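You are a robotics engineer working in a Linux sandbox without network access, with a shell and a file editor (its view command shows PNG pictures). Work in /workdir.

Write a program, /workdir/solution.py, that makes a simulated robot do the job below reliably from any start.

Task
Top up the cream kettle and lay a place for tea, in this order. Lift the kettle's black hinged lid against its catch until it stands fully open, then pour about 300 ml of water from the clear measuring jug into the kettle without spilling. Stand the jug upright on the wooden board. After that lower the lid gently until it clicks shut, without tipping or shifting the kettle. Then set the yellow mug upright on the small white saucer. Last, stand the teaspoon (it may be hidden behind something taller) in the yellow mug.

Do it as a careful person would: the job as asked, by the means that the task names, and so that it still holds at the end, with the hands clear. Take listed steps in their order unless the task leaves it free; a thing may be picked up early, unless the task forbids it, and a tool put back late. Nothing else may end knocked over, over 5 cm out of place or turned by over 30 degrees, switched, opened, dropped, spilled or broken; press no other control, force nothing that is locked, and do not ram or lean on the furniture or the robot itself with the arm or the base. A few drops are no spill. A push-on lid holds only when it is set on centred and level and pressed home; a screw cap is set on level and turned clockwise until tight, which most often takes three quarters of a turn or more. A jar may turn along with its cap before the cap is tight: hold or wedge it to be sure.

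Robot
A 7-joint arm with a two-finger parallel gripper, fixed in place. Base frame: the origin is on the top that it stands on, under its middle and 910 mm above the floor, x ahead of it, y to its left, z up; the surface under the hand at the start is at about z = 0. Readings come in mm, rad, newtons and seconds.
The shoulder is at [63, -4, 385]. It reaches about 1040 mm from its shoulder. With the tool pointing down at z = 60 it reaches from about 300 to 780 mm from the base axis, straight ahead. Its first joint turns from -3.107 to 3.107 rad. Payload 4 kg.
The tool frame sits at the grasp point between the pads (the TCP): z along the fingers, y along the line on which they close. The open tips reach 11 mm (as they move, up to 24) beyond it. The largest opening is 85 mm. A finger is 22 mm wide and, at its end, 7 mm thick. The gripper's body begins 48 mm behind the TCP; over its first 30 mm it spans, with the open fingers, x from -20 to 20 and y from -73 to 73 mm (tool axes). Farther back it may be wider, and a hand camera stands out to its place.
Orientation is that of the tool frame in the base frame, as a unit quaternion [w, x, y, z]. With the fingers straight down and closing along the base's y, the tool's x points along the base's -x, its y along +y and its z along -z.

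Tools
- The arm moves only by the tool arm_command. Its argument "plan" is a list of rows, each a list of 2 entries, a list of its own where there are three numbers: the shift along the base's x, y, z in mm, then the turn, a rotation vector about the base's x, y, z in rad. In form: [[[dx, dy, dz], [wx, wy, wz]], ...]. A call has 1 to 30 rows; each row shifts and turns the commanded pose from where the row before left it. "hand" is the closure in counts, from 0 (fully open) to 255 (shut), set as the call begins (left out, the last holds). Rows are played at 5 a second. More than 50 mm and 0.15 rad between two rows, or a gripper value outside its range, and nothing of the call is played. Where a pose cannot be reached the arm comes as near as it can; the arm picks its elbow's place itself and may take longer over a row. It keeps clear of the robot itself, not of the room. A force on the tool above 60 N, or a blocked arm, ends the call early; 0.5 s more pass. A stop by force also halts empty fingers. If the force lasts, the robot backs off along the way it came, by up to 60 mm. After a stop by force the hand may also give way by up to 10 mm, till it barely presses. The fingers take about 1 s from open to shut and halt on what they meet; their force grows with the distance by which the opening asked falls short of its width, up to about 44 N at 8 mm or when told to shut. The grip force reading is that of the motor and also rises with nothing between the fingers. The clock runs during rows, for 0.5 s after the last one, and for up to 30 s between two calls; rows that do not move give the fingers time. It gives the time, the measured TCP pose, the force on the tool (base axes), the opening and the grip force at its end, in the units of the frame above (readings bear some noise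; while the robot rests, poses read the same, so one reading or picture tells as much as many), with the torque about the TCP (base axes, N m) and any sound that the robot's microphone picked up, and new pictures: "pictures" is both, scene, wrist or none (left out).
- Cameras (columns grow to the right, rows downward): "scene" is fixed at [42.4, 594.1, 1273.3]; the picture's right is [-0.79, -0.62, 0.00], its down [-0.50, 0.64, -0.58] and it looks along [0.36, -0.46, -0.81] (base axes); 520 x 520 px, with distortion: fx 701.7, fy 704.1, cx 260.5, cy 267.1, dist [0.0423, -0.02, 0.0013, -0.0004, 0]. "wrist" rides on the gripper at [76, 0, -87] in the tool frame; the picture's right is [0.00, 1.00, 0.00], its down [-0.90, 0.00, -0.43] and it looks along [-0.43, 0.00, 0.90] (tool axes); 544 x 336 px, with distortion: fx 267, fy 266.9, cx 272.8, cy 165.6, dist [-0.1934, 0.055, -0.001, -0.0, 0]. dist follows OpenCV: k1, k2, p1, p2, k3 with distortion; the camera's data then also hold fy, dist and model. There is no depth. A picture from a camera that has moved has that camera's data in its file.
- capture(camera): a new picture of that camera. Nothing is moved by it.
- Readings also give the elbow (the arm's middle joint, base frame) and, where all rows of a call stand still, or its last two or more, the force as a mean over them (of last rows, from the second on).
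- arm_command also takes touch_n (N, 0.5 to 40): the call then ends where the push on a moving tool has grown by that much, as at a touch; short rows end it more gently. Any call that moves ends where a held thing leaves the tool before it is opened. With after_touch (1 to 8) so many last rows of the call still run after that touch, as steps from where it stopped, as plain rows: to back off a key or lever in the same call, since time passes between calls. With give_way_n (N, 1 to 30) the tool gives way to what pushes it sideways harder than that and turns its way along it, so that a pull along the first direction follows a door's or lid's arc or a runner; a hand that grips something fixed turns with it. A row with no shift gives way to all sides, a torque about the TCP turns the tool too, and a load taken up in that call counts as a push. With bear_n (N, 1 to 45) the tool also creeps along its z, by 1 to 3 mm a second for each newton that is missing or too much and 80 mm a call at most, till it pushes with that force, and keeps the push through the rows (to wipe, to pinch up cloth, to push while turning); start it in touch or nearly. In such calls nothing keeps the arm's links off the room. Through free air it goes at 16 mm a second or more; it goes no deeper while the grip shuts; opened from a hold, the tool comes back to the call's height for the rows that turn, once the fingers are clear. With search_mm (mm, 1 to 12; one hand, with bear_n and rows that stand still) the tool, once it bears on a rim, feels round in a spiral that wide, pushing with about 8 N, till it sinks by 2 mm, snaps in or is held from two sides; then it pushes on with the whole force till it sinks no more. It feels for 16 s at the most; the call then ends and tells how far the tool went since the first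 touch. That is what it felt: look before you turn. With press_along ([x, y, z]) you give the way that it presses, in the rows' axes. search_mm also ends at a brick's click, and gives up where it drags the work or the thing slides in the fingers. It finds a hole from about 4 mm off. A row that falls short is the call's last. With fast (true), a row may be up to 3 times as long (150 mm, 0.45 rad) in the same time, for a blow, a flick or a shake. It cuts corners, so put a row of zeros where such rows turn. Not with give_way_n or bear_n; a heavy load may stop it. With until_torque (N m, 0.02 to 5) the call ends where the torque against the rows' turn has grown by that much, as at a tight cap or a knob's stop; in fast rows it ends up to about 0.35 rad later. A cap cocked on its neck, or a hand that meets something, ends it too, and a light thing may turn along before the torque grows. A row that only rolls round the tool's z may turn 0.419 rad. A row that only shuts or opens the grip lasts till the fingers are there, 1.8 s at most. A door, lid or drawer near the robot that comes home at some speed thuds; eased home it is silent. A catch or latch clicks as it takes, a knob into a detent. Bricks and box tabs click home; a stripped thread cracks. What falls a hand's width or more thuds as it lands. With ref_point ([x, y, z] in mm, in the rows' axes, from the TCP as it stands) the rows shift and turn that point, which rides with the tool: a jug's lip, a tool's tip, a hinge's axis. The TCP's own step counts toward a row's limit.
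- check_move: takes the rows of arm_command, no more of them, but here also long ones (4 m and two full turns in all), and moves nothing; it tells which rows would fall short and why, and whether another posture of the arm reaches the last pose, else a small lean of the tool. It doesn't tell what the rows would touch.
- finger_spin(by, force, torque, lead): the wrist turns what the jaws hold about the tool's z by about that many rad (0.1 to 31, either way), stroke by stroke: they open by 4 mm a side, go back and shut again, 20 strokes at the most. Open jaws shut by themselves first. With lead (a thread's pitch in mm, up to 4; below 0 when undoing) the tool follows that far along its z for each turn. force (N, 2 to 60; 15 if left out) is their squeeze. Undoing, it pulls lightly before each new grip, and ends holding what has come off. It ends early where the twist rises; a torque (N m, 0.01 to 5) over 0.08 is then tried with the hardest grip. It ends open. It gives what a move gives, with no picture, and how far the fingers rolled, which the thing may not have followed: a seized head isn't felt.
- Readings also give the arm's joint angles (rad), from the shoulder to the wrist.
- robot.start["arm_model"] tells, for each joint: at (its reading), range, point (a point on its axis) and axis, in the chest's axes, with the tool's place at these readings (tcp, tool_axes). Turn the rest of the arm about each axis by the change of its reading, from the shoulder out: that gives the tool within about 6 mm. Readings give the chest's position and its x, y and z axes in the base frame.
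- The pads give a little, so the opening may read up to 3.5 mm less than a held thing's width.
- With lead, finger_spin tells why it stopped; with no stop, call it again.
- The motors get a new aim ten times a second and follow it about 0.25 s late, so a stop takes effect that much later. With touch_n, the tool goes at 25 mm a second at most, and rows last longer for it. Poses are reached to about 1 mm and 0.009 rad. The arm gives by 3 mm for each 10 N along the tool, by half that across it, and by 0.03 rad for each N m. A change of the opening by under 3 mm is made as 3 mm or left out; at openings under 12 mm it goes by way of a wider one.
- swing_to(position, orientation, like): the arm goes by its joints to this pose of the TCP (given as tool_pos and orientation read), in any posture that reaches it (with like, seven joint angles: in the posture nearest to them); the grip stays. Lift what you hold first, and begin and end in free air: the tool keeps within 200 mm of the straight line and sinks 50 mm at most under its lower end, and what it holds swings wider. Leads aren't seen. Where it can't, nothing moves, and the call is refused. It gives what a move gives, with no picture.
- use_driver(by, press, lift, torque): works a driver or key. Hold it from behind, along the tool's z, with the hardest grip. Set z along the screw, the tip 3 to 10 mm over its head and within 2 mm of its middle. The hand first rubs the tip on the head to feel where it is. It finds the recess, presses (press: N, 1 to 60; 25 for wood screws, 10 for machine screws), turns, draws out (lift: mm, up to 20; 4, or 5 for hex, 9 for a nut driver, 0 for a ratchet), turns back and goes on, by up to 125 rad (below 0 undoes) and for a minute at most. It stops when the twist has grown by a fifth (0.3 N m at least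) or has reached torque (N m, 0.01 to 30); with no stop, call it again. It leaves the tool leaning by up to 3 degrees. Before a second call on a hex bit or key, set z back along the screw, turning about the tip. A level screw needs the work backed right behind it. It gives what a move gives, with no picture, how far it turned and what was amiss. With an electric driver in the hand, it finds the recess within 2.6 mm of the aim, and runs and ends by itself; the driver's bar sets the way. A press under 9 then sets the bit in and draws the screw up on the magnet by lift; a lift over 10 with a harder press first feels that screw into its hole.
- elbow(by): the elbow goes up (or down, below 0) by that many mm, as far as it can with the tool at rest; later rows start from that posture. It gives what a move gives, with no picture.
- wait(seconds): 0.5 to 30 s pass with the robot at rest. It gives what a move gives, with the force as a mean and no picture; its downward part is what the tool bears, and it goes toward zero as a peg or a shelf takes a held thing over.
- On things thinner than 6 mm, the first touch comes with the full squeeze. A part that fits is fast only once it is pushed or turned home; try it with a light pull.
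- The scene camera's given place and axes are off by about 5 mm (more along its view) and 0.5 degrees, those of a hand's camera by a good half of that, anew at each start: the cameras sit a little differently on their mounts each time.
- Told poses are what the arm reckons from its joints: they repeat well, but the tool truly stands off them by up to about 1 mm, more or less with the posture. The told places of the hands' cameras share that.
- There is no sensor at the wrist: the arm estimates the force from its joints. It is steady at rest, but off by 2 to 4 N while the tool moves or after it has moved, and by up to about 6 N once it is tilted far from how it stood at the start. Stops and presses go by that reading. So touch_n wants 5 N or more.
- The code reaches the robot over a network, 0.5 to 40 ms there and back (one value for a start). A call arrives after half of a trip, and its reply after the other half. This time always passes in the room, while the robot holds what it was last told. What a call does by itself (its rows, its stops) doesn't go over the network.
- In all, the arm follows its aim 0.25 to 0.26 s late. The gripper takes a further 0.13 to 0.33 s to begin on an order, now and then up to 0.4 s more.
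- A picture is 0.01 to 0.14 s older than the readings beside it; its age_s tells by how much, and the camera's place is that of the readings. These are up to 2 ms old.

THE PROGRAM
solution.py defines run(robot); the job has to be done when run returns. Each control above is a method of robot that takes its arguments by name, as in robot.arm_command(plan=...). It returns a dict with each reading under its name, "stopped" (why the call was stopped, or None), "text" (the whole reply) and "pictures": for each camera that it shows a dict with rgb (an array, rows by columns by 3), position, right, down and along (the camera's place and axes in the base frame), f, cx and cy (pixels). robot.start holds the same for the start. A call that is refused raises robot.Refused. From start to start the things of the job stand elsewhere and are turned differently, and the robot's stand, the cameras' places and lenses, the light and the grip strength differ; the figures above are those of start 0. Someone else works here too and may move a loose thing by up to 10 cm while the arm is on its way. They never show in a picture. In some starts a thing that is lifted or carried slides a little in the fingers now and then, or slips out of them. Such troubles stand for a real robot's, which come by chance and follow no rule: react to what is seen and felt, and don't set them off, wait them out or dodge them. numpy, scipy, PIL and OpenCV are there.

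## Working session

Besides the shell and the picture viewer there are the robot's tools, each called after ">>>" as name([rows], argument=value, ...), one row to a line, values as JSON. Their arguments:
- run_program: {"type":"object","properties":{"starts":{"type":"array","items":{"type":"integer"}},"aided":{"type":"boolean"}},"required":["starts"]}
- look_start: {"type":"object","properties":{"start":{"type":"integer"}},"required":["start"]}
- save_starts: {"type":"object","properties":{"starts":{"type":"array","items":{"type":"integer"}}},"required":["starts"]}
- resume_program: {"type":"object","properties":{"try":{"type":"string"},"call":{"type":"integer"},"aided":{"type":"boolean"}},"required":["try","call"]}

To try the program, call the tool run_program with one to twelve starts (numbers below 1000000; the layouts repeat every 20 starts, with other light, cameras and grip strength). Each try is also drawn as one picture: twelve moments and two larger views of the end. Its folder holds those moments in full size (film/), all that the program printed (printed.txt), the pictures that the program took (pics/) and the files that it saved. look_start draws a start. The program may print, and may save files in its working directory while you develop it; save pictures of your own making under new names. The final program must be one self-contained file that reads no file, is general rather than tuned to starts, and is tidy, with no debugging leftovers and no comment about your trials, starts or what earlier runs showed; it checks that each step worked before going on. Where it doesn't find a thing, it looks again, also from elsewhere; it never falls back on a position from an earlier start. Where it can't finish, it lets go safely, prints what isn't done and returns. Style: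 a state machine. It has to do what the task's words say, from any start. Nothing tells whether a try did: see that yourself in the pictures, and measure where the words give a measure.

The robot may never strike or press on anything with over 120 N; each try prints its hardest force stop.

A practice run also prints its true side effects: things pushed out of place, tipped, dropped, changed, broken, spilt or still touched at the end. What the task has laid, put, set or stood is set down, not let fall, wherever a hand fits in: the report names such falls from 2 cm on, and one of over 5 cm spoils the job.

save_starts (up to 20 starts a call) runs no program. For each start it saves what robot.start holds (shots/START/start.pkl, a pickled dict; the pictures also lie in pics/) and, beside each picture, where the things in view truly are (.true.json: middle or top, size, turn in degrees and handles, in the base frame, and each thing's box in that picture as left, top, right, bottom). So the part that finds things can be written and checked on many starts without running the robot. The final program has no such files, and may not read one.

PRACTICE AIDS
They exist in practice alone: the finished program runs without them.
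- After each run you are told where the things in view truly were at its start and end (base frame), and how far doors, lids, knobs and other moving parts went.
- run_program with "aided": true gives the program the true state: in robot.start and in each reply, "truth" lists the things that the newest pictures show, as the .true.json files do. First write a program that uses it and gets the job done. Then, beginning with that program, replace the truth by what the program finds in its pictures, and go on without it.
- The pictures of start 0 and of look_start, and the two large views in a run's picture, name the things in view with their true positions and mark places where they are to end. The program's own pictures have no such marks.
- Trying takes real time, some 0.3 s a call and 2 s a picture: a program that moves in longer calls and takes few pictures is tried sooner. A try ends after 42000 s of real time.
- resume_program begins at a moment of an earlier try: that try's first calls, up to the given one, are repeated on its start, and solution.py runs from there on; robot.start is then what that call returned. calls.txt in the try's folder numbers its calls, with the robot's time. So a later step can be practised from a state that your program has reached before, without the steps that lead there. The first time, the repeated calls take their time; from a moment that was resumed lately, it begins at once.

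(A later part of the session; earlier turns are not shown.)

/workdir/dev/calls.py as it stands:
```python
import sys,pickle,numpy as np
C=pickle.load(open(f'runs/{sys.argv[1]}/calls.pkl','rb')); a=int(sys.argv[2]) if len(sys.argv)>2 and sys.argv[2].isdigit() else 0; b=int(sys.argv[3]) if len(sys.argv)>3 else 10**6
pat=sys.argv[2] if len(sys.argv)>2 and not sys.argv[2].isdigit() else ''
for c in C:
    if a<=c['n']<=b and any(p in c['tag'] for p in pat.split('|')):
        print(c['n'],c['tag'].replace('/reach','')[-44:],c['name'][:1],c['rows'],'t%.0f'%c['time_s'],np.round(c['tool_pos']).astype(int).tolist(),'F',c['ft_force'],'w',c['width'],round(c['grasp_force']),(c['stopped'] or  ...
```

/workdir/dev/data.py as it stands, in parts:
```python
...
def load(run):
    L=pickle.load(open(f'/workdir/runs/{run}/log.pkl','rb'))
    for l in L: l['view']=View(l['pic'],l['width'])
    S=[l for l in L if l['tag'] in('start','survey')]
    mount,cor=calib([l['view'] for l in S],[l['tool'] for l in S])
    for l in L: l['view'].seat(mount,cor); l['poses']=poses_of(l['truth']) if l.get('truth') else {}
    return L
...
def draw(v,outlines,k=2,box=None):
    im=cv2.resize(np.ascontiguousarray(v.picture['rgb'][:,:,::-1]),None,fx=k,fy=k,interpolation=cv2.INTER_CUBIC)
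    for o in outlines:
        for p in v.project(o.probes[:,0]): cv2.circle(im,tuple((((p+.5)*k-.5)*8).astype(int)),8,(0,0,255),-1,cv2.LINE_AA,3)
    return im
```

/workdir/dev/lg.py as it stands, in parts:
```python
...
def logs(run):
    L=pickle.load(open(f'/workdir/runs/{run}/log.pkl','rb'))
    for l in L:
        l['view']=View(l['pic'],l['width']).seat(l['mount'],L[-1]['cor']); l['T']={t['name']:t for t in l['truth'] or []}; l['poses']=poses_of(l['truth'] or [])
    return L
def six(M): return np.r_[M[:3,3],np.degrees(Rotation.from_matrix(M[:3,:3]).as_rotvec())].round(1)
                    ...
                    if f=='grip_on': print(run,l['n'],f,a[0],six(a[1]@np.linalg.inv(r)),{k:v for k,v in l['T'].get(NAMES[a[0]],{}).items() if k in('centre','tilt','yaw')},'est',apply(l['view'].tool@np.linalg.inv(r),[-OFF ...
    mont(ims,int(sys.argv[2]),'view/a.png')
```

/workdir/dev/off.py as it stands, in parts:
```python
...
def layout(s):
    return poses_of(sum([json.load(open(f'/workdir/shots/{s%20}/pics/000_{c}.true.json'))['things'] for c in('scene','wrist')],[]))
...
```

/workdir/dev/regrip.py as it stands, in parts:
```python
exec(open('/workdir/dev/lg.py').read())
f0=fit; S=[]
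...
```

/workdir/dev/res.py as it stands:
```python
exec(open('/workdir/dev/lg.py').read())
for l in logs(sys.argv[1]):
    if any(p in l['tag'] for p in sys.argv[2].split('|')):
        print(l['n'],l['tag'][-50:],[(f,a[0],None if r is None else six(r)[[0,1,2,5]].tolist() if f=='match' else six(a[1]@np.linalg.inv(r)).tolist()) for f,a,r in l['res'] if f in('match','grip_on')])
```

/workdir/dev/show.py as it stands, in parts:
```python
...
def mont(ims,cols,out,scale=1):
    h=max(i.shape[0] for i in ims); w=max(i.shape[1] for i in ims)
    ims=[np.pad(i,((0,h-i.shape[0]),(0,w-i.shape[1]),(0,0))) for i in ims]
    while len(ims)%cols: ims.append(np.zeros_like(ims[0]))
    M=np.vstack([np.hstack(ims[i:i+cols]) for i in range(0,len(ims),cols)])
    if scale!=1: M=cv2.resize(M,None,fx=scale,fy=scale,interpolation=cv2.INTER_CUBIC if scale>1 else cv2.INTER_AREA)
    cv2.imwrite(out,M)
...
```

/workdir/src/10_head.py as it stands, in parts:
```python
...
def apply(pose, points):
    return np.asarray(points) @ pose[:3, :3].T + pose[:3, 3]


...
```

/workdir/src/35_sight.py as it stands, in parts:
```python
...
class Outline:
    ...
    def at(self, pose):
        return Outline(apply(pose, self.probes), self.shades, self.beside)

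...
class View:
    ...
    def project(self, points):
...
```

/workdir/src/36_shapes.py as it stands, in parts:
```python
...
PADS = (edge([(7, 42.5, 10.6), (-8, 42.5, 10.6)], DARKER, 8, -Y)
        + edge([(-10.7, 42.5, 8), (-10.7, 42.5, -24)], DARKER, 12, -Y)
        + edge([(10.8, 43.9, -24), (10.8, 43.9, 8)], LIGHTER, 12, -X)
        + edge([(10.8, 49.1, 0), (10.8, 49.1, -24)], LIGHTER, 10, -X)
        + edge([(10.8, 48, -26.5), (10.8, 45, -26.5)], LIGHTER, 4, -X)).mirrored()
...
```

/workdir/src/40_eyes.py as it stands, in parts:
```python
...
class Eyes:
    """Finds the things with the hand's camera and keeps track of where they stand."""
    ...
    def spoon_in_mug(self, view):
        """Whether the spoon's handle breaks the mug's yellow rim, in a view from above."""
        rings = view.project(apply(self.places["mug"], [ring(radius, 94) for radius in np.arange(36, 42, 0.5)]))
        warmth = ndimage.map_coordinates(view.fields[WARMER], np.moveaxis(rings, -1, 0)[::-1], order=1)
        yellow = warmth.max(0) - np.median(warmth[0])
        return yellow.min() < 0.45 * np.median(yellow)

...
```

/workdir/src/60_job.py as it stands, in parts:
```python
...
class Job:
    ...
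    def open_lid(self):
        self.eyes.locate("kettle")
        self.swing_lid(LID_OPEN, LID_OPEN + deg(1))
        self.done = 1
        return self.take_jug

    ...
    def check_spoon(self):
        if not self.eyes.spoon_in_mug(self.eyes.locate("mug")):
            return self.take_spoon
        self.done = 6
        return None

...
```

>>> run_program(starts=[44,45,46,48,49,62], aided=false)

```text
start 44: the program ran to its end; ended at 617 s after 309 calls; force stops 0; side effects: none; picture: runs/019_start44/film.png
truly, at the start (base frame, mm): kettle lid middle [659.0, -27.0, 199.0], turned to -0.0 degrees (shut 0.0, open 82.0); measuring jug middle [445.0, 197.0, 73.0], turned 167.0 degrees; kettle middle [660.0, 1.0, 98.0], turned 90.0 degrees; board top [453.0, -122.0, 14.0], turned 103.0 degrees; mug middle [679.0, -228.0, 48.0], turned 77.0 degrees; saucer top [850.0, -230.0, 6.0], turned 0.0 degrees; teaspoon middle [676.0, 237.0, 7.0], turned 40.0 degrees; dish soap cap middle [243.0, -274.0, 183.0], turned -110.0 degrees; wooden board middle [453.0, -122.0, 7.0], turned 103.0 degrees
truly, at the end (base frame, mm): kettle lid middle [660.0, -27.0, 199.0], turned to -0.0 degrees (shut 0.0, open 82.0); measuring jug middle [437.0, -116.0, 87.0], turned 175.0 degrees; kettle middle [660.0, 1.0, 98.0], turned 90.0 degrees; mug middle [853.0, -212.0, 54.0], turned 85.0 degrees; teaspoon middle [866.0, -224.0, 74.0], turned -156.0 degrees; mug yellow top [852.0, -230.0, 13.0], turned 85.0 degrees; saucer middle [850.0, -230.0, 10.0], turned 0.0 degrees; cereal bowl middle [850.0, -410.0, 34.0], turned 0.0 degrees; kettle base middle [912.0, -30.0, 12.0], turned 0.0 degrees; kettle switch middle [757.0, 25.0, 22.0], turned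 to 0.0 degrees (shut 0.0, open 14.0); ramekin middle [665.0, -480.0, 23.0], turned 0.0 degrees; dish rack middle [1200.0, -310.0, 63.0], turned 0.0 degrees; wooden board middle [453.0, -122.0, 7.0], turned 103.0 degrees; kettle base cord middle [956.0, 146.0, 6.0]
truly, parts that move: kettle lid turns from 0 (shut) to 82 (open) degrees: -0 at the start, -0 to 82 on the way, -0 at the end; kettle switch turns from 0 (shut) to 14 (open) degrees: -0 at the start, -0 to -0 on the way, 0 at the end; tap lever turns from 0 (shut) to 40 (open) degrees: 0 at the start, 0 to 0 on the way, 0 at the end; tap temperature dial turns from 0 (shut) to 60 (open) degrees: 0 at the start, 0 to 0 on the way, 0 at the end; tap spout turns from 0 (shut) to -55 (open) degrees: 0 at the start, 0 to 0 on the way, 0 at the end
take_mug: the arm was stopped: stopped in row 5: the held thing left the tool; the commanded pose is now the measured one
take_mug: the mug is no longer where it was
take_spoon: the arm was stopped: stopped in row 27: the held thing left the tool; the commanded pose is now the measured one
glance [('ke', 0.95), ('ju', 1.0), ('ju', 0.81), ('ke', 0.78), ('mu', 0.9), ('mu', 0.04), ('mu', 0.95), ('mu', 0.95), ('sp', 0.77), ('sp', 0.81)]
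done 6 t 616.5 ml [395, 403, 77] lid [78.8, 0.6]

start 45: the program ran to its end; ended at 750 s after 420 calls; force stops 0; side effects: none; picture: runs/019_start45/film.png
truly, at the start (base frame, mm): kettle lid middle [709.0, 23.0, 199.0], turned to -0.0 degrees (shut 0.0, open 82.0); measuring jug middle [380.0, 128.0, 73.0], turned -28.0 degrees; kettle middle [710.0, 51.0, 98.0], turned 90.0 degrees; board top [480.0, -80.0, 14.0], turned 0.0 degrees; mug middle [723.0, -203.0, 48.0], turned -119.0 degrees; saucer top [900.0, -180.0, 6.0], turned 0.0 degrees; teaspoon middle [671.0, 316.0, 7.0], turned -45.0 degrees; dish soap cap middle [293.0, -224.0, 183.0], turned -110.0 degrees
truly, at the end (base frame, mm): kettle lid middle [712.0, 21.0, 199.0], turned to -0.0 degrees (shut 0.0, open 82.0); measuring jug middle [493.0, -96.0, 87.0], turned -14.0 degrees; kettle middle [711.0, 49.0, 98.0], turned 92.0 degrees; mug middle [882.0, -198.0, 54.0], turned -131.0 degrees; teaspoon middle [904.0, -167.0, 76.0], turned -81.0 degrees
truly, parts that move: kettle lid turns from 0 (shut) to 82 (open) degrees: -0 at the start, -0 to 82 on the way, -0 at the end; tap spout turns from 0 (shut) to -55 (open) degrees: 0 at the start, 0 to 0 on the way, 0 at the end; tap lever turns from 0 (shut) to 40 (open) degrees: 0 at the start, 0 to 0 on the way, 0 at the end; tap temperature dial turns from 0 (shut) to 60 (open) degrees: 0 at the start, 0 to 0 on the way, 0 at the end; kettle switch turns from 0 (shut) to 14 (open) degrees: -0 at the start, -0 to -0 on the way, 0 at the end
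open_lid: the lid stands at -0 degrees
take_mug: the arm was stopped: stopped in row 7: the held thing left the tool; the commanded pose is now the measured one
take_spoon: the spoon was not found
take_spoon: the spoon was not found
take_spoon: the spoon was not found
Traceback (most recent call last):
  File "solution.py", line 347, in glide
    stopped = self.command(rows[first:first + 30], **options)
  File "solution.py", line 322, in command
    self.reading = self.robot.arm_command(plan=rows, pictures="none", **options)
                   ~~~~~~~~~~~~~~~~~~~~~~^^^^^^^^^^^^^^^^^^^^^^^^^^^^^^^^^^^^^^^
  File "solution.py", line 1510, in call
    if s.n > MAXCALLS: raise RuntimeError('too many calls')
                       ^^^^^^^^^^^^^^^^^^^^^^^^^^^^^^^^^^^^
RuntimeError: too many calls
glance [('ke', 0.95), ('ke', 0.86), ('ju', 0.62), ('ju', 0.79), ('ke', 0.72), ('mu', 0.82), ('mu', 0.85), ('sp', 0.85)]
done 5 t 749.9 ml [408, 411, 104] lid [-0.1, 77.0, 2.1]

start 46: the program ran to its end; ended at 409 s after 197 calls; force stops 0; side effects: none; picture: runs/019_start46/film.png
truly, at the start (base frame, mm): kettle lid middle [690.0, 81.0, 199.0], turned to -0.0 degrees (shut 0.0, open 82.0); measuring jug middle [368.0, 196.0, 73.0], turned -135.0 degrees; kettle middle [684.0, 109.0, 98.0], turned 102.0 degrees; board top [363.0, -65.0, 14.0], turned 7.0 degrees; mug middle [690.0, -166.0, 48.0], turned 76.0 degrees; saucer top [850.0, -180.0, 6.0], turned 0.0 degrees; teaspoon middle [656.0, 299.0, 7.0], turned -25.0 degrees; dish soap cap middle [243.0, -224.0, 183.0], turned -110.0 degrees; dish soap bottle middle [243.0, -224.0, 95.0], turned -110.0 degrees
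truly, at the end (base frame, mm): kettle lid middle [693.0, 77.0, 199.0], turned to -0.0 degrees (shut 0.0, open 82.0); measuring jug middle [345.0, -52.0, 87.0], turned 158.0 degrees; kettle middle [686.0, 104.0, 98.0], turned 106.0 degrees; mug middle [848.0, -164.0, 54.0], turned 90.0 degrees; saucer top [850.0, -180.0, 6.0], turned 0.0 degrees; teaspoon middle [869.0, -177.0, 77.0], turned -167.0 degrees; mug yellow top [848.0, -182.0, 13.0], turned 90.0 degrees; saucer middle [850.0, -180.0, 10.0], turned 0.0 degrees; cereal bowl middle [850.0, -360.0, 34.0], turned 0.0 degrees; kettle base middle [912.0, 20.0, 12.0], turned 0.0 degrees; ramekin middle [665.0, -430.0, 23.0], turned 0.0 degrees; kettle switch middle [772.0, 153.0, 22.0], turned to 0.0 degrees (shut 0.0, open 14.0); dish rack middle [1200.0, -260.0, 63.0], turned 0.0 degrees; kettle base cord middle [956.0, 196.0, 6.0]
truly, parts that move: kettle lid turns from 0 (shut) to 82 (open) degrees: -0 at the start, -0 to 82 on the way, -0 at the end; tap lever turns from 0 (shut) to 40 (open) degrees: 0 at the start, 0 to 0 on the way, 0 at the end; tap temperature dial turns from 0 (shut) to 60 (open) degrees: 0 at the start, 0 to 0 on the way, 0 at the end; tap spout turns from 0 (shut) to -55 (open) degrees: 0 at the start, 0 to 0 on the way, 0 at the end; kettle switch turns from 0 (shut) to 14 (open) degrees: -0 at the start, -0 to -0 on the way, 0 at the end; hand soap pump slides from 0 (shut) to 14 (open) mm: -0 at the start, -0 to -0 on the way, -0 at the end
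glance [('ke', 0.93), ('ju', 0.87), ('ke', 0.94), ('mu', 0.98), ('sp', 0.92)]
done 6 t 409.0 ml [378, 61] lid [81.2, 1.5]

start 48: the program ran to its end; ended at 491 s after 227 calls; force stops 0; side effects: none; picture: runs/019_start48/film.png
truly, at the start (base frame, mm): kettle lid middle [724.0, 42.0, 199.0], turned to -0.0 degrees (shut 0.0, open 82.0); measuring jug middle [440.0, 190.0, 73.0], turned 106.0 degrees; kettle middle [722.0, 14.0, 98.0], turned -94.0 degrees; board top [506.0, -62.0, 14.0], turned 97.0 degrees; mug middle [724.0, -273.0, 48.0], turned -144.0 degrees; saucer top [900.0, -168.0, 6.0], turned -93.0 degrees; teaspoon middle [669.0, 260.0, 7.0], turned 10.0 degrees; mug yellow top [739.0, -263.0, 7.0], turned -144.0 degrees
truly, at the end (base frame, mm): kettle lid middle [724.0, 41.0, 199.0], turned to -0.0 degrees (shut 0.0, open 82.0); measuring jug middle [487.0, 1.0, 87.0], turned 68.0 degrees; kettle middle [721.0, 13.0, 98.0], turned -95.0 degrees; board top [506.0, -62.0, 14.0], turned 97.0 degrees; mug middle [886.0, -175.0, 54.0], turned -147.0 degrees; saucer top [900.0, -168.0, 6.0], turned -93.0 degrees; teaspoon middle [925.0, -153.0, 80.0], turned -155.0 degrees; mug yellow top [901.0, -165.0, 13.0], turned -147.0 degrees; saucer middle [900.0, -168.0, 10.0], turned -93.0 degrees; cereal bowl middle [900.0, -360.0, 34.0], turned 0.0 degrees; kettle base middle [962.0, 20.0, 12.0], turned 0.0 degrees; kettle switch middle [623.0, -2.0, 22.0], turned to 0.0 degrees (shut 0.0, open 14.0); ramekin middle [715.0, -430.0, 23.0], turned 0.0 degrees; wooden board middle [506.0, -62.0, 7.0], turned 97.0 degrees; dish rack middle [1250.0, -260.0, 63.0], turned 0.0 degrees; kettle base cord middle [1006.0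, 196.0, 6.0]
truly, parts that move: kettle lid turns from 0 (shut) to 82 (open) degrees: -0 at the start, -0 to 82 on the way, -0 at the end; tap spout turns from 0 (shut) to -55 (open) degrees: 0 at the start, 0 to 0 on the way, 0 at the end; tap lever turns from 0 (shut) to 40 (open) degrees: 0 at the start, 0 to 0 on the way, 0 at the end; kettle switch turns from 0 (shut) to 14 (open) degrees: -0 at the start, -0 to -0 on the way, 0 at the end; tap temperature dial turns from 0 (shut) to 60 (open) degrees: 0 at the start, 0 to 0 on the way, 0 at the end
glance [('ke', 0.88), ('ju', 0.99), ('ju', 0.73), ('ke', 0.67), ('mu', 0.89), ('sp', 0.85), ('sp', 0.9)]
done 6 t 490.8 ml [395, 398, 81] lid [79.9, 0.8]

start 49: the program ran to its end; ended at 476 s after 223 calls; force stops 0; side effects: none; picture: runs/019_start49/film.png
truly, at the start (base frame, mm): kettle lid middle [659.0, 23.0, 199.0], turned to -0.0 degrees (shut 0.0, open 82.0); measuring jug middle [404.0, 154.0, 73.0], turned -151.0 degrees; kettle middle [660.0, 51.0, 98.0], turned 90.0 degrees; board top [420.0, -64.0, 14.0], turned 179.0 degrees; mug middle [672.0, -148.0, 48.0], turned 123.0 degrees; saucer top [842.0, -187.0, 6.0], turned 98.0 degrees; teaspoon middle [753.0, 296.0, 7.0], turned 141.0 degrees; mug yellow top [682.0, -163.0, 7.0], turned 123.0 degrees; dish soap cap middle [243.0, -224.0, 183.0], turned -110.0 degrees
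truly, at the end (base frame, mm): kettle lid middle [659.0, 24.0, 199.0], turned to -0.0 degrees (shut 0.0, open 82.0); measuring jug middle [409.0, -65.0, 87.0], turned 178.0 degrees; kettle middle [659.0, 52.0, 98.0], turned 91.0 degrees; mug middle [850.0, -171.0, 54.0], turned 75.0 degrees; saucer top [842.0, -187.0, 6.0], turned 98.0 degrees; teaspoon middle [860.0, -194.0, 74.0], turned 148.0 degrees; mug yellow top [845.0, -188.0, 13.0], turned 75.0 degrees; saucer middle [842.0, -187.0, 10.0], turned 98.0 degrees; cereal bowl middle [850.0, -360.0, 34.0], turned 0.0 degrees; kettle base middle [912.0, 20.0, 12.0], turned 0.0 degrees; kettle switch middle [756.0, 77.0, 22.0], turned to 0.0 degrees (shut 0.0, open 14.0); ramekin middle [665.0, -430.0, 23.0], turned 0.0 degrees; dish rack middle [1200.0, -260.0, 63.0], turned 0.0 degrees; kettle base cord middle [956.0, 196.0, 6.0]
truly, parts that move: kettle lid turns from 0 (shut) to 82 (open) degrees: -0 at the start, -0 to 82 on the way, -0 at the end; kettle switch turns from 0 (shut) to 14 (open) degrees: -0 at the start, -0 to -0 on the way, 0 at the end; tap lever turns from 0 (shut) to 40 (open) degrees: 0 at the start, 0 to 0 on the way, 0 at the end; tap temperature dial turns from 0 (shut) to 60 (open) degrees: 0 at the start, 0 to 0 on the way, 0 at the end; tap spout turns from 0 (shut) to -55 (open) degrees: 0 at the start, 0 to 0 on the way, 0 at the end
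take_spoon: the fingers missed their grip on the spoon
glance [('ke', 0.9), ('ju', 0.76), ('ke', 0.77), ('mu', 0.9), ('sp', 0.75), ('sp', 0.85), ('sp', 0.58)]
done 6 t 476.0 ml [413, 124] lid [80.0, 1.0]

start 62: the program ran to its end; ended at 427 s after 197 calls; force stops 0; side effects: none; picture: runs/019_start62/film.png
truly, at the start (base frame, mm): kettle lid middle [714.0, 88.0, 199.0], turned to -0.0 degrees (shut 0.0, open 82.0); measuring jug middle [446.0, 183.0, 73.0], turned 179.0 degrees; kettle middle [713.0, 60.0, 98.0], turned -92.0 degrees; board top [476.0, -55.0, 14.0], turned 85.0 degrees; mug middle [724.0, -282.0, 48.0], turned -130.0 degrees; saucer top [900.0, -180.0, 6.0], turned 0.0 degrees; teaspoon middle [661.0, 239.0, 7.0], turned -17.0 degrees; mug yellow top [735.0, -268.0, 7.0], turned -130.0 degrees; dish soap cap middle [293.0, -224.0, 183.0], turned -110.0 degrees; dish soap bottle middle [293.0, -224.0, 95.0], turned -110.0 degrees; tap spout middle [52.0, -312.0, 310.0], turned to 0.0 degrees (shut 0.0, open -55.0); tap lever middle [109.0, -215.0, 154.0], turned to 0.0 degrees (shut 0.0, open 40.0); wooden board middle [476.0, -55.0, 7.0], turned 85.0 degrees
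truly, at the end (base frame, mm): kettle lid middle [714.0, 87.0, 199.0], turned to -0.0 degrees (shut 0.0, open 82.0); measuring jug middle [491.0, -42.0, 87.0], turned 57.0 degrees; kettle middle [712.0, 59.0, 98.0], turned -94.0 degrees; mug middle [904.0, -192.0, 54.0], turned -74.0 degrees; saucer top [900.0, -180.0, 6.0], turned 0.0 degrees; teaspoon middle [913.0, -169.0, 74.0], turned -163.0 degrees; mug yellow top [899.0, -175.0, 13.0], turned -74.0 degrees; saucer middle [900.0, -180.0, 10.0], turned 0.0 degrees; cereal bowl middle [900.0, -360.0, 34.0], turned 0.0 degrees; kettle base middle [962.0, 20.0, 12.0], turned 0.0 degrees; ramekin middle [715.0, -430.0, 23.0], turned 0.0 degrees; dish rack middle [1250.0, -260.0, 63.0], turned 0.0 degrees
truly, parts that move: kettle lid turns from 0 (shut) to 82 (open) degrees: -0 at the start, -0 to 81.8 on the way, -0 at the end; tap spout turns from 0 (shut) to -55 (open) degrees: 0 at the start, 0 to 0 on the way, 0 at the end; tap lever turns from 0 (shut) to 40 (open) degrees: 0 at the start, 0 to 0 on the way, 0 at the end; kettle switch turns from 0 (shut) to 14 (open) degrees: -0 at the start, -0 to -0 on the way, 0 at the end; tap temperature dial turns from 0 (shut) to 60 (open) degrees: 0 at the start, 0 to 0 on the way, 0 at the end
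glance [('ke', 0.92), ('ju', 0.8), ('ke', 0.66), ('mu', 0.9), ('sp', 0.83)]
done 6 t 427.5 ml [400, 87] lid [81.9, 1.7]
```

```bash
cd /workdir; python3 dev/calls.py 019_start45 'open_lid/swing' | grep -v 'travel\|release' | cut -c1-170 | sed 's/open_lid.swing_lid//; s/grasp:kettle//'; python3 dev/res.py 019_start46 'kettle' | grep match | cut -c1-130; python3 dev/calls.py 019_start46 'swing_lid' | grep -v 'travel\|release' | cut -c1-120 | sed 's/swing_lid//; s/grasp:kettle//'; python3 dev/res.py 019_start49 'spoon' | cut -c1-130 | head -9
```

```text
32 //open_to a 3 t55 [663, 33, 323] F [-0.7, 0.1, -2.1] w 49.3 0  
33 / a 4 t58 [680, 22, 288] F [0.0, 1.6, 0.6] w 49.3 0  
35 / a 5 t60 [707, 7, 236] F [-0.6, -0.3, 0.6] w 49.3 0  
36 //open_to a 3 t62 [707, 8, 236] F [0.9, 1.5, 0.5] w 23.7 24  
37  a 6 t64 [707, 15, 248] F [3.2, 2.1, 0.4] w 23.7 25  
38  a 6 t66 [707, 23, 257] F [-2.4, -0.2, -0.3] w 23.7 25  
39  a 6 t68 [707, 33, 265] F [0.0, -0.5, 3.8] w 23.7 25  
40  a 6 t69 [708, 45, 272] F [-0.6, -1.0, 2.4] w 23.7 25  
41  a 6 t71 [707, 57, 277] F [0.7, -2.0, 1.0] w 23.7 24  
42  a 6 t73 [707, 70, 280] F [1.7, 0.2, 2.6] w 23.7 25  
43  a 6 t74 [708, 83, 280] F [-3.4, 0.8, 3.9] w 23.7 25  
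44  a 6 t76 [707, 96, 279] F [1.1, 2.6, 4.1] w 23.7 25  
45  a 6 t78 [707, 108, 276] F [1.7, -0.5, 4.0] w 23.7 25  
58 //open_to a 3 t99 [678, -41, 323] F [-1.4, 0.7, 0.0] w 49.3 0  
59 / a 4 t101 [690, -22, 287] F [-2.3, -1.2, -1.1] w 49.3 0  
61 / a 5 t104 [709, 0, 236] F [-0.2, 0.7, -0.1] w 49.3 0  
62 //open_to a 3 t106 [706, 2, 236] F [-6.3, 1.4, 1.3] w 23.7 26  
63  a 6 t108 [707, 7, 247] F [-3.3, 2.0, -2.2] w 23.7 25  
64  a 6 t109 [707, 17, 258] F [-3.2, 2.6, -2.3] w 23.7 25  
65  a 6 t111 [707, 26, 268] F [-4.4, 1.4, -3.6] w 23.7 25  
66  a 6 t113 [706, 38, 275] F [0.0, 0.8, -1.9] w 23.7 25  
67  a 6 t114 [706, 51, 281] F [-1.3, -0.4, -3.8] w 23.7 25  
68  a 6 t116 [706, 66, 285] F [0.2, -0.3, -3.2] w 23.7 25  
69  a 6 t118 [706, 79, 286] F [-1.0, -0.2, -0.3] w 23.7 25  
70  a 6 t120 [706, 93, 285] F [-1.6, -2.8, 0.5] w 23.7 24  
71  a 6 t121 [706, 105, 282] F [-2.0, -4.3, -0.6] w 23.7 24  
27 open_lid/locate:kettle/look/view_from [('match', 'kettle', [689.9, 76.6, 0.0, 102.4])]
30 open_lid/swing_lid/grasp:kettle [('match', 'kettle', [689.3, 77.7, 0.0, 102.0])]
33 open_lid/swing_lid/grasp:kettle/last_glance:kettle [('match', 'kettle', [689.1, 77.4, 0.0, 102.0])]
51 take_jug/locate:kettle/look/view_from [('match', 'kettle', [689.5, 75.8, 0.0, 101.3])]
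71 pour/bring:kettle/recheck:kettle/peek/view_from [('match', 'kettle', [687.7, 76.9, 0.0, 100.4])]
112 shut_lid/locate:kettle/look/view_from [('match', 'kettle', [689.0, 76.8, 0.0, 101.5])]
115 shut_lid/swing_lid/grasp:kettle [('match', 'kettle', [696.1, 78.7, 0.0, 112.2])]
118 shut_lid/swing_lid/grasp:kettle/last_glance:kettle [('match', 'kettle', [689.9, 77.0, 0.0, 103.6])]
31 open_lid///open_to a 3 t51 [662, 62, 335] F [1.7, 1.2, -0.2] w 49.2 0  
32 open_lid// a 4 t53 [673, 64, 295] F [-0.2, 1.7, -0.6] w 49.2 0  
34 open_lid// a 5 t56 [688, 64, 238] F [0.4, 2.6, 0.7] w 49.2 0  
35 open_lid///open_to a 3 t58 [688, 65, 238] F [0.6, 3.8, 0.1] w 23.7 42  
36 open_lid/ a 6 t60 [687, 72, 249] F [2.0, 4.5, -4.1] w 23.7 42  
37 open_lid/ a 6 t61 [685, 80, 259] F [0.9, 2.8, -3.3] w 23.7 42  
38 open_lid/ a 6 t63 [683, 90, 268] F [-1.0, 0.4, -3.3] w 23.7 42  
39 open_lid/ a 6 t65 [681, 102, 274] F [0.2, -1.4, -0.4] w 23.7 41  
40 open_lid/ a 6 t66 [678, 114, 279] F [4.3, -1.1, -1.7] w 23.7 42  
41 open_lid/ a 6 t68 [675, 128, 282] F [0.7, -0.1, -0.3] w 23.7 42  
42 open_lid/ a 6 t70 [672, 141, 282] F [1.8, 0.0, -1.0] w 23.7 42  
43 open_lid/ a 6 t72 [669, 154, 280] F [2.9, -0.3, 0.5] w 23.7 42  
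44 open_lid/ a 6 t73 [668, 167, 277] F [1.3, 0.2, 0.6] w 23.7 42  
116 shut_lid///open_to a 3 t238 [598, 237, 280] F [1.5, 3.6, -2.9] w 49.2 0  
117 shut_lid// a 4 t240 [616, 202, 279] F [2.1, 5.3, -4.2] w 49.2 0  
119 shut_lid// a 5 t244 [659, 159, 277] F [0.3, 5.5, -3.7] w 49.2 0  
120 shut_lid///open_to a 3 t246 [659, 159, 276] F [2.3, 4.8, -7.2] w 23.7 42  
121 shut_lid/ a 6 t248 [662, 147, 279] F [1.5, 3.7, -13.7] w 23.7 42  
122 shut_lid/ a 6 t250 [666, 135, 280] F [-1.4, 4.3, -8.5] w 23.7 42  
123 shut_lid/ a 6 t251 [670, 122, 279] F [-0.4, 2.6, -4.4] w 23.7 42  
124 shut_lid/ a 6 t253 [672, 109, 276] F [-1.8, 4.0, -1.7] w 23.7 42  
125 shut_lid/ a 6 t255 [676, 97, 271] F [-2.7, 3.3, -2.8] w 23.7 41  
126 shut_lid/ a 6 t257 [678, 85, 264] F [-4.2, 1.7, -1.5] w 23.7 42  
127 shut_lid/ a 6 t258 [680, 75, 255] F [-3.4, 3.3, -0.8] w 23.7 43  
128 shut_lid/ a 6 t260 [682, 66, 245] F [-3.8, 2.5, -0.6] w 23.7 42  
129 shut_lid//press_home a 21 t263 [683, 64, 238] F [-1.5, 2.6, -0.2] w 23.7 42 stopped in row 12: the force on
130 shut_lid//press_home a 21 t266 [684, 63, 238] F [-0.8, 1.9, 1.6] w 23.7 42 stopped in row 10: the force on 
131 shut_lid//press_home a 21 t269 [684, 61, 235] F [2.2, 1.8, 0.8] w 23.7 42 stopped in row 17: the force on t
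162 take_spoon/locate:spoon/look/view_from [('match', 'spoon', [753.0, 298.1, 0.0, 140.8])]
166 take_spoon/turn_round:spoon/grasp:spoon [('match', 'spoon', [752.0, 296.8, 0.0, 141.9])]
169 oon/turn_round:spoon/grasp:spoon/last_glance:spoon [('match', 'spoon', [752.1, 297.1, 0.0, 142.3])]
179 take_spoon/locate:spoon/look/view_from [('match', 'spoon', [753.9, 295.7, 0.0, 149.6])]
183 take_spoon/turn_round:spoon/grasp:spoon [('match', 'spoon', [750.7, 295.0, 0.0, 150.5])]
186 oon/turn_round:spoon/grasp:spoon/last_glance:spoon [('match', 'spoon', [751.1, 294.6, 0.0, 150.2])]
195 take_spoon/locate:spoon/look/view_from [('match', 'spoon', [754.9, 298.9, 0.0, 91.6])]
198 take_spoon/lift:spoon/grasp:spoon [('match', 'spoon', [751.7, 297.1, 0.0, 92.0])]
201 ake_spoon/lift:spoon/grasp:spoon/last_glance:spoon [('match', 'spoon', [752.1, 296.8, 0.0, 91.9])]
```

```bash
cd /workdir; cat > dev/ends.py <<'EOF'
# crops of the last look into the mug
exec(open('/workdir/dev/lg.py').read())
ims=[]
for run in sys.argv[1:]:
    for l in logs(run):
        for f,a,r in l['res']:
            if f=='spoon_in_mug':
                P=[x for x in l['res'] if x[0]=='match'][-1][2]; v=l['view']; c=v.project(apply(P,[0,0,95])).astype(int)
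                e=Eyes.__new__(Eyes); e.places={'mug':P}
                im=cv2.resize(np.pad(l['pic']['rgb'],((80,80),(80,80),(0,0)))[c[1]:c[1]+160,c[0]:c[0]+160,::-1],None,fx=1.6,fy=1.6,interpolation=cv2.INTER_CUBIC)
                cv2.putText(im,f"{run[4:]} {r} {e.spoon_in_mug(v)}",(3,14),0,.5,(0,0,255),1); ims.append(im)
mont(ims,5,'view/a.png')
EOF
python3 dev/ends.py $(cd runs; ls -d 019_* 018_* 017_*)
```

```text
(no output)
```

View /workdir/view/a.png

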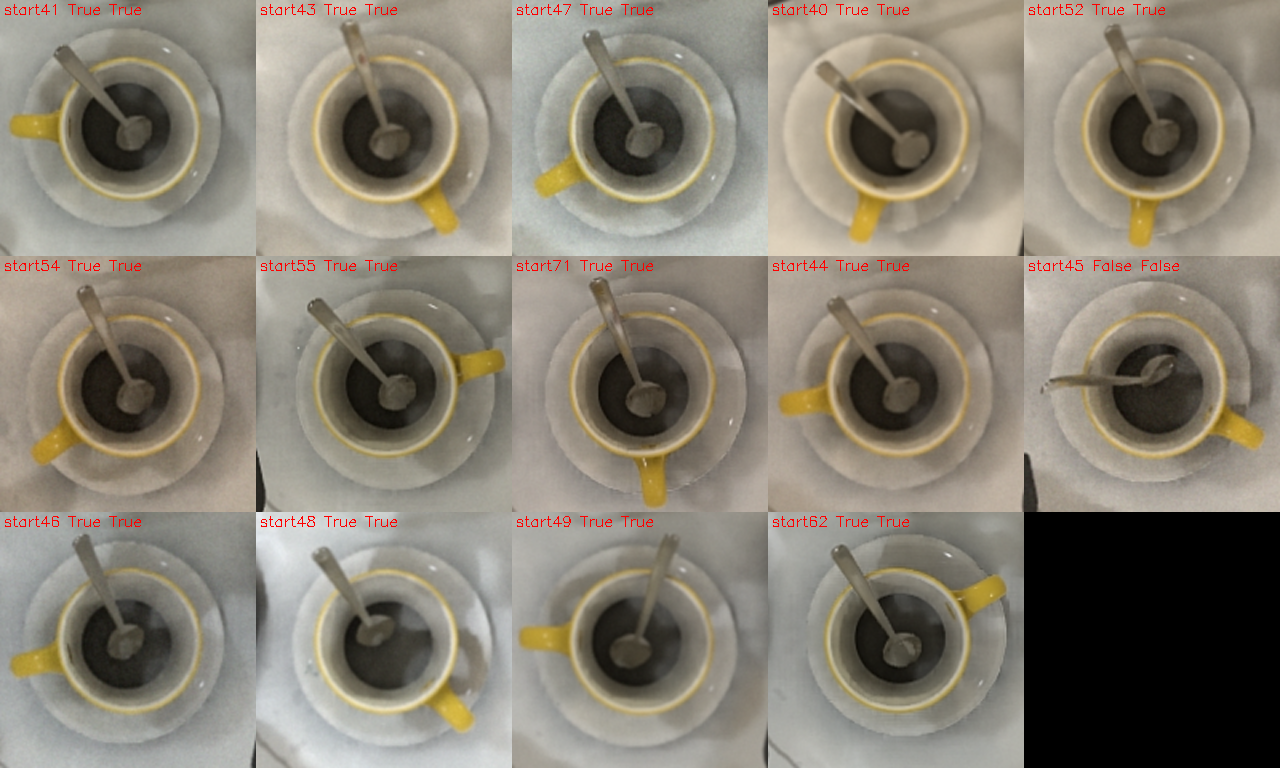

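```bash
cd /workdir; python3 dev/calls.py 019_start45 45 50 | cut -c1-170; python3 dev/res.py 019_start45 'open_lid' | cut -c1-130;  python3 dev/lg.py '31|34|49|75' 2 019_start45; sed -n 1,3p runs/019_start45/calls.txt | cut -c1-200; grep -n "^4[4-8]" runs/019_start45/calls.txt | cut -c1-200; python3 - <<'EOF'
import pickle,glob
for f in sorted(glob.glob('/workdir/runs/01[6-9]*/calls.pkl')):
    C=pickle.load(open(f,'rb')); print(f[14:25],[(c['n'],c['tag'].split('/')[0][:9],n[7:]) for c in C for n in c['note'] if 'heard' in n])
EOF
```

```text
45 open_lid/swing_lid a 6 t78 [707, 108, 276] F [1.7, -0.5, 4.0] w 23.7 25  
46 open_lid/swing_lid/release/open_to a 3 t80 [708, 108, 275] F [0.7, -1.6, 0.8] w 49.6 0  
47 open_lid/swing_lid/release a 9 t82 [664, 197, 260] F [-0.6, -1.5, 1.1] w 49.6 0  
48 open_lid/swing_lid/release/open_to a 3 t84 [664, 196, 261] F [0.0, 0.2, -0.6] w 85.1 0  
50 recover/rest w 0 t85 [664, 196, 261] F [-0.1, 0.2, -0.6] w 85.1 0  
28 open_lid/locate:kettle/look/view_from [('match', 'kettle', [714.3, 17.4, 0.0, 90.0])]
31 open_lid/swing_lid/grasp:kettle [('match', 'kettle', [711.9, 14.8, 0.0, 90.1])]
34 open_lid/swing_lid/grasp:kettle/last_glance:kettle [('match', 'kettle', [712.1, 15.5, 0.0, 90.2])]
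49 open_lid/swing_lid []
54 open_lid/locate:kettle/look/view_from [('match', 'kettle', [714.5, 16.6, 0.0, 89.9])]
57 open_lid/swing_lid/grasp:kettle [('match', 'kettle', [714.4, 21.8, 0.0, 89.5])]
60 open_lid/swing_lid/grasp:kettle/last_glance:kettle [('match', 'kettle', [714.9, 22.5, 0.0, 89.8])]
75 open_lid/swing_lid []
1 0.2 s check_move
2 6.7 s arm_command
3 9.2 s arm_command
44:44 76.1 s arm_command
45:45 77.8 s arm_command
46:46 79.6 s arm_command
47:47 81.9 s arm_command
48:48 83.8 s arm_command
016_start21 []
016_start23 [(171, 'shut_lid', 'click')]
016_start27 []
016_start31 []
017_start41 [(134, 'shut_lid', 'click')]
017_start43 [(137, 'shut_lid', 'click')]
017_start47 [(140, 'shut_lid', 'click')]
017_start51 []
018_start40 [(142, 'shut_lid', 'click')]
018_start42 [(125, 'shut_lid', 'click')]
018_start52 [(139, 'shut_lid', 'click')]
018_start54 [(134, 'shut_lid', 'click')]
018_start55 [(149, 'shut_lid', 'click')]
018_start71 [(154, 'shut_lid', 'click')]
019_start44 [(150, 'shut_lid', 'click')]
019_start45 [(168, 'shut_lid', 'click')]
019_start46 [(131, 'shut_lid', 'click')]
019_start48 [(144, 'shut_lid', 'click')]
019_start49 [(123, 'shut_lid', 'click')]
019_start62 [(129, 'shut_lid', 'click')]
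```

View /workdir/view/a.png

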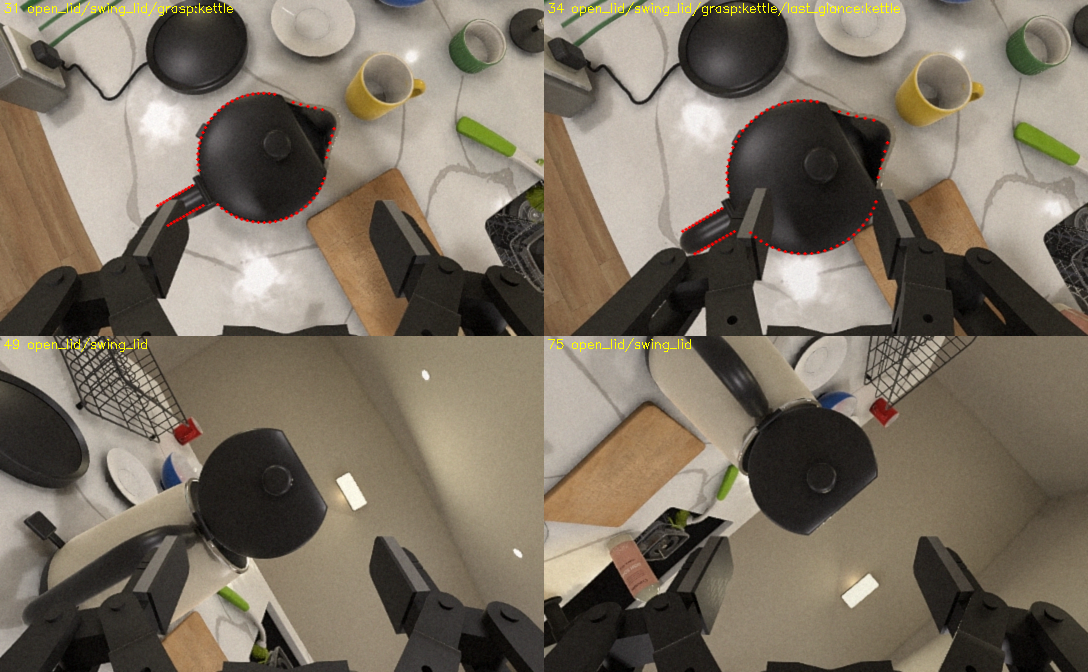

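```bash
cd /workdir; cat > dev/acc.py <<'EOF'
# errors of the first close look at each thing against the layout, and the calibration
exec(open('/workdir/dev/lg.py').read())
for run in sys.argv[1:]:
    L=logs(run); T=layout(int(run.split('start')[1])); seen={}
    for l in L:
        for f,a,r in l['res']:
            if f=='match' and r is not None and 'locate' in l['tag'] and a[0] not in seen: seen[a[0]]=(r-T[a[0]])[:2,3]
    print(run[4:],six(L[-1]['cor']),' '.join(f"{k[:2]}{np.round(v).astype(int).tolist()}" for k,v in seen.items()))
EOF
python3 dev/acc.py $(cd runs; ls -d 017_* 018_* 019_*); cat > /tmp/c.py <<'EOF'
exec(open('/workdir/dev/lg.py').read())
ims=[]
for run in sys.argv[1:]:
    L=logs(run); V=[l['view'] for l in L[:5]]
    m=copy.copy(V[0]); m.picture=dict(m.picture,rgb=np.clip(255*(np.mean([v.picture['rgb'] for v in V],0)/255)**.6,0,255).astype(np.uint8))
    im=draw(m,[PADS.at(m.tool)],4); ims+= [im[800:1200,380:800],im[800:1200,1380:1800]]
mont(ims,4,'view/a.png')
EOF
python3 /tmp/c.py 019_start45 019_start44
```

```text
start41 [-0.5 -3.  -1.6  0.2 -0.1 -0.1] bo[1, -2] ju[2, -2] ke[1, -2] sa[0, -2] mu[0, -1] sp[1, -1]
start43 [-0.4  1.   3.7 -0.   0.1  0.2] bo[1, -1] ju[1, 1] ke[1, 0] sa[1, -1] mu[0, -1] sp[1, -1]
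start47 [ 0.7 -1.9  2.4  0.1  0.1  0.1] bo[0, -1] ju[-1, -1] ke[0, -1] sa[-1, -1] mu[0, 1] sp[1, 0]
start51 [-0.2  0.7  0.3 -0.1 -0.  -0.1] bo[1, 2] ju[0, -1] ke[1, 2]
start40 [ 1.7 -1.2 -3.6  0.1  0.2  0. ] bo[0, -2] ju[1, -3] ke[0, -2] sa[-1, -1] mu[-1, 0] sp[0, -1]
start42 [-0.4  0.2  0.1  0.  -0.1 -0.1] bo[2, 0] ju[1, -2] ke[1, -2] sa[2, -1] mu[-1, -1] sp[1, 1]
start52 [ 2.8  0.  -4.2  0.   0.2 -0.2] bo[2, 1] ju[0, 2] ke[0, 0] sa[2, 1] mu[0, 1] sp[1, 2]
start54 [-1.1  0.9 -1.9 -0.1 -0.  -0. ] bo[0, 0] ju[0, -1] ke[1, 1] sa[1, 1] mu[-1, 0] sp[0, -1]
start55 [ 0.5  0.9  0.9 -0.1  0.1 -0. ] bo[2, -1] ju[1, 0] ke[1, -1] sa[1, -1] mu[1, -1] sp[1, 0]
start71 [ 0.6  1.7  3.8 -0.1  0.1  0.1] bo[0, 0] ju[0, -1] ke[0, 1] sa[0, 0] mu[-1, 1] sp[-1, -1]
start44 [-0.1  0.2 -0.5  0.   0.2  0.1] bo[0, 1] ju[-1, -2] ke[-1, 0] sa[-1, 1] mu[0, 3] sp[-2, 0]
start45 [ 0.4  1.2  2.3 -0.1  0.  -0. ] bo[3, -4] ju[3, 5] ke[4, -3] sa[3, -4] mu[2, -5] sp[5, -1]
start46 [ 2.8  1.7  2.  -0.   0.2 -0.1] bo[-1, -1] ju[-2, -1] ke[-1, -2] sa[-2, 0] mu[-1, 1] sp[-2, -1]
start48 [-0.4  0.3 -0.6  0.  -0.1 -0.1] bo[0, 2] ju[0, 1] ke[-1, 2] sa[0, 2] mu[0, 1] sp[-2, 1]
start49 [ 1.2  1.3  2.2 -0.1  0.1 -0. ] bo[3, 1] ju[1, 2] ke[2, 1] sa[3, 0] mu[2, 1] sp[0, 2]
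start62 [-1.5  0.3  2.8 -0.1 -0.1  0.1] bo[0, 1] ju[-1, 0] ke[-1, 1] sa[-1, 1] mu[-2, 0] sp[-1, 1]
```

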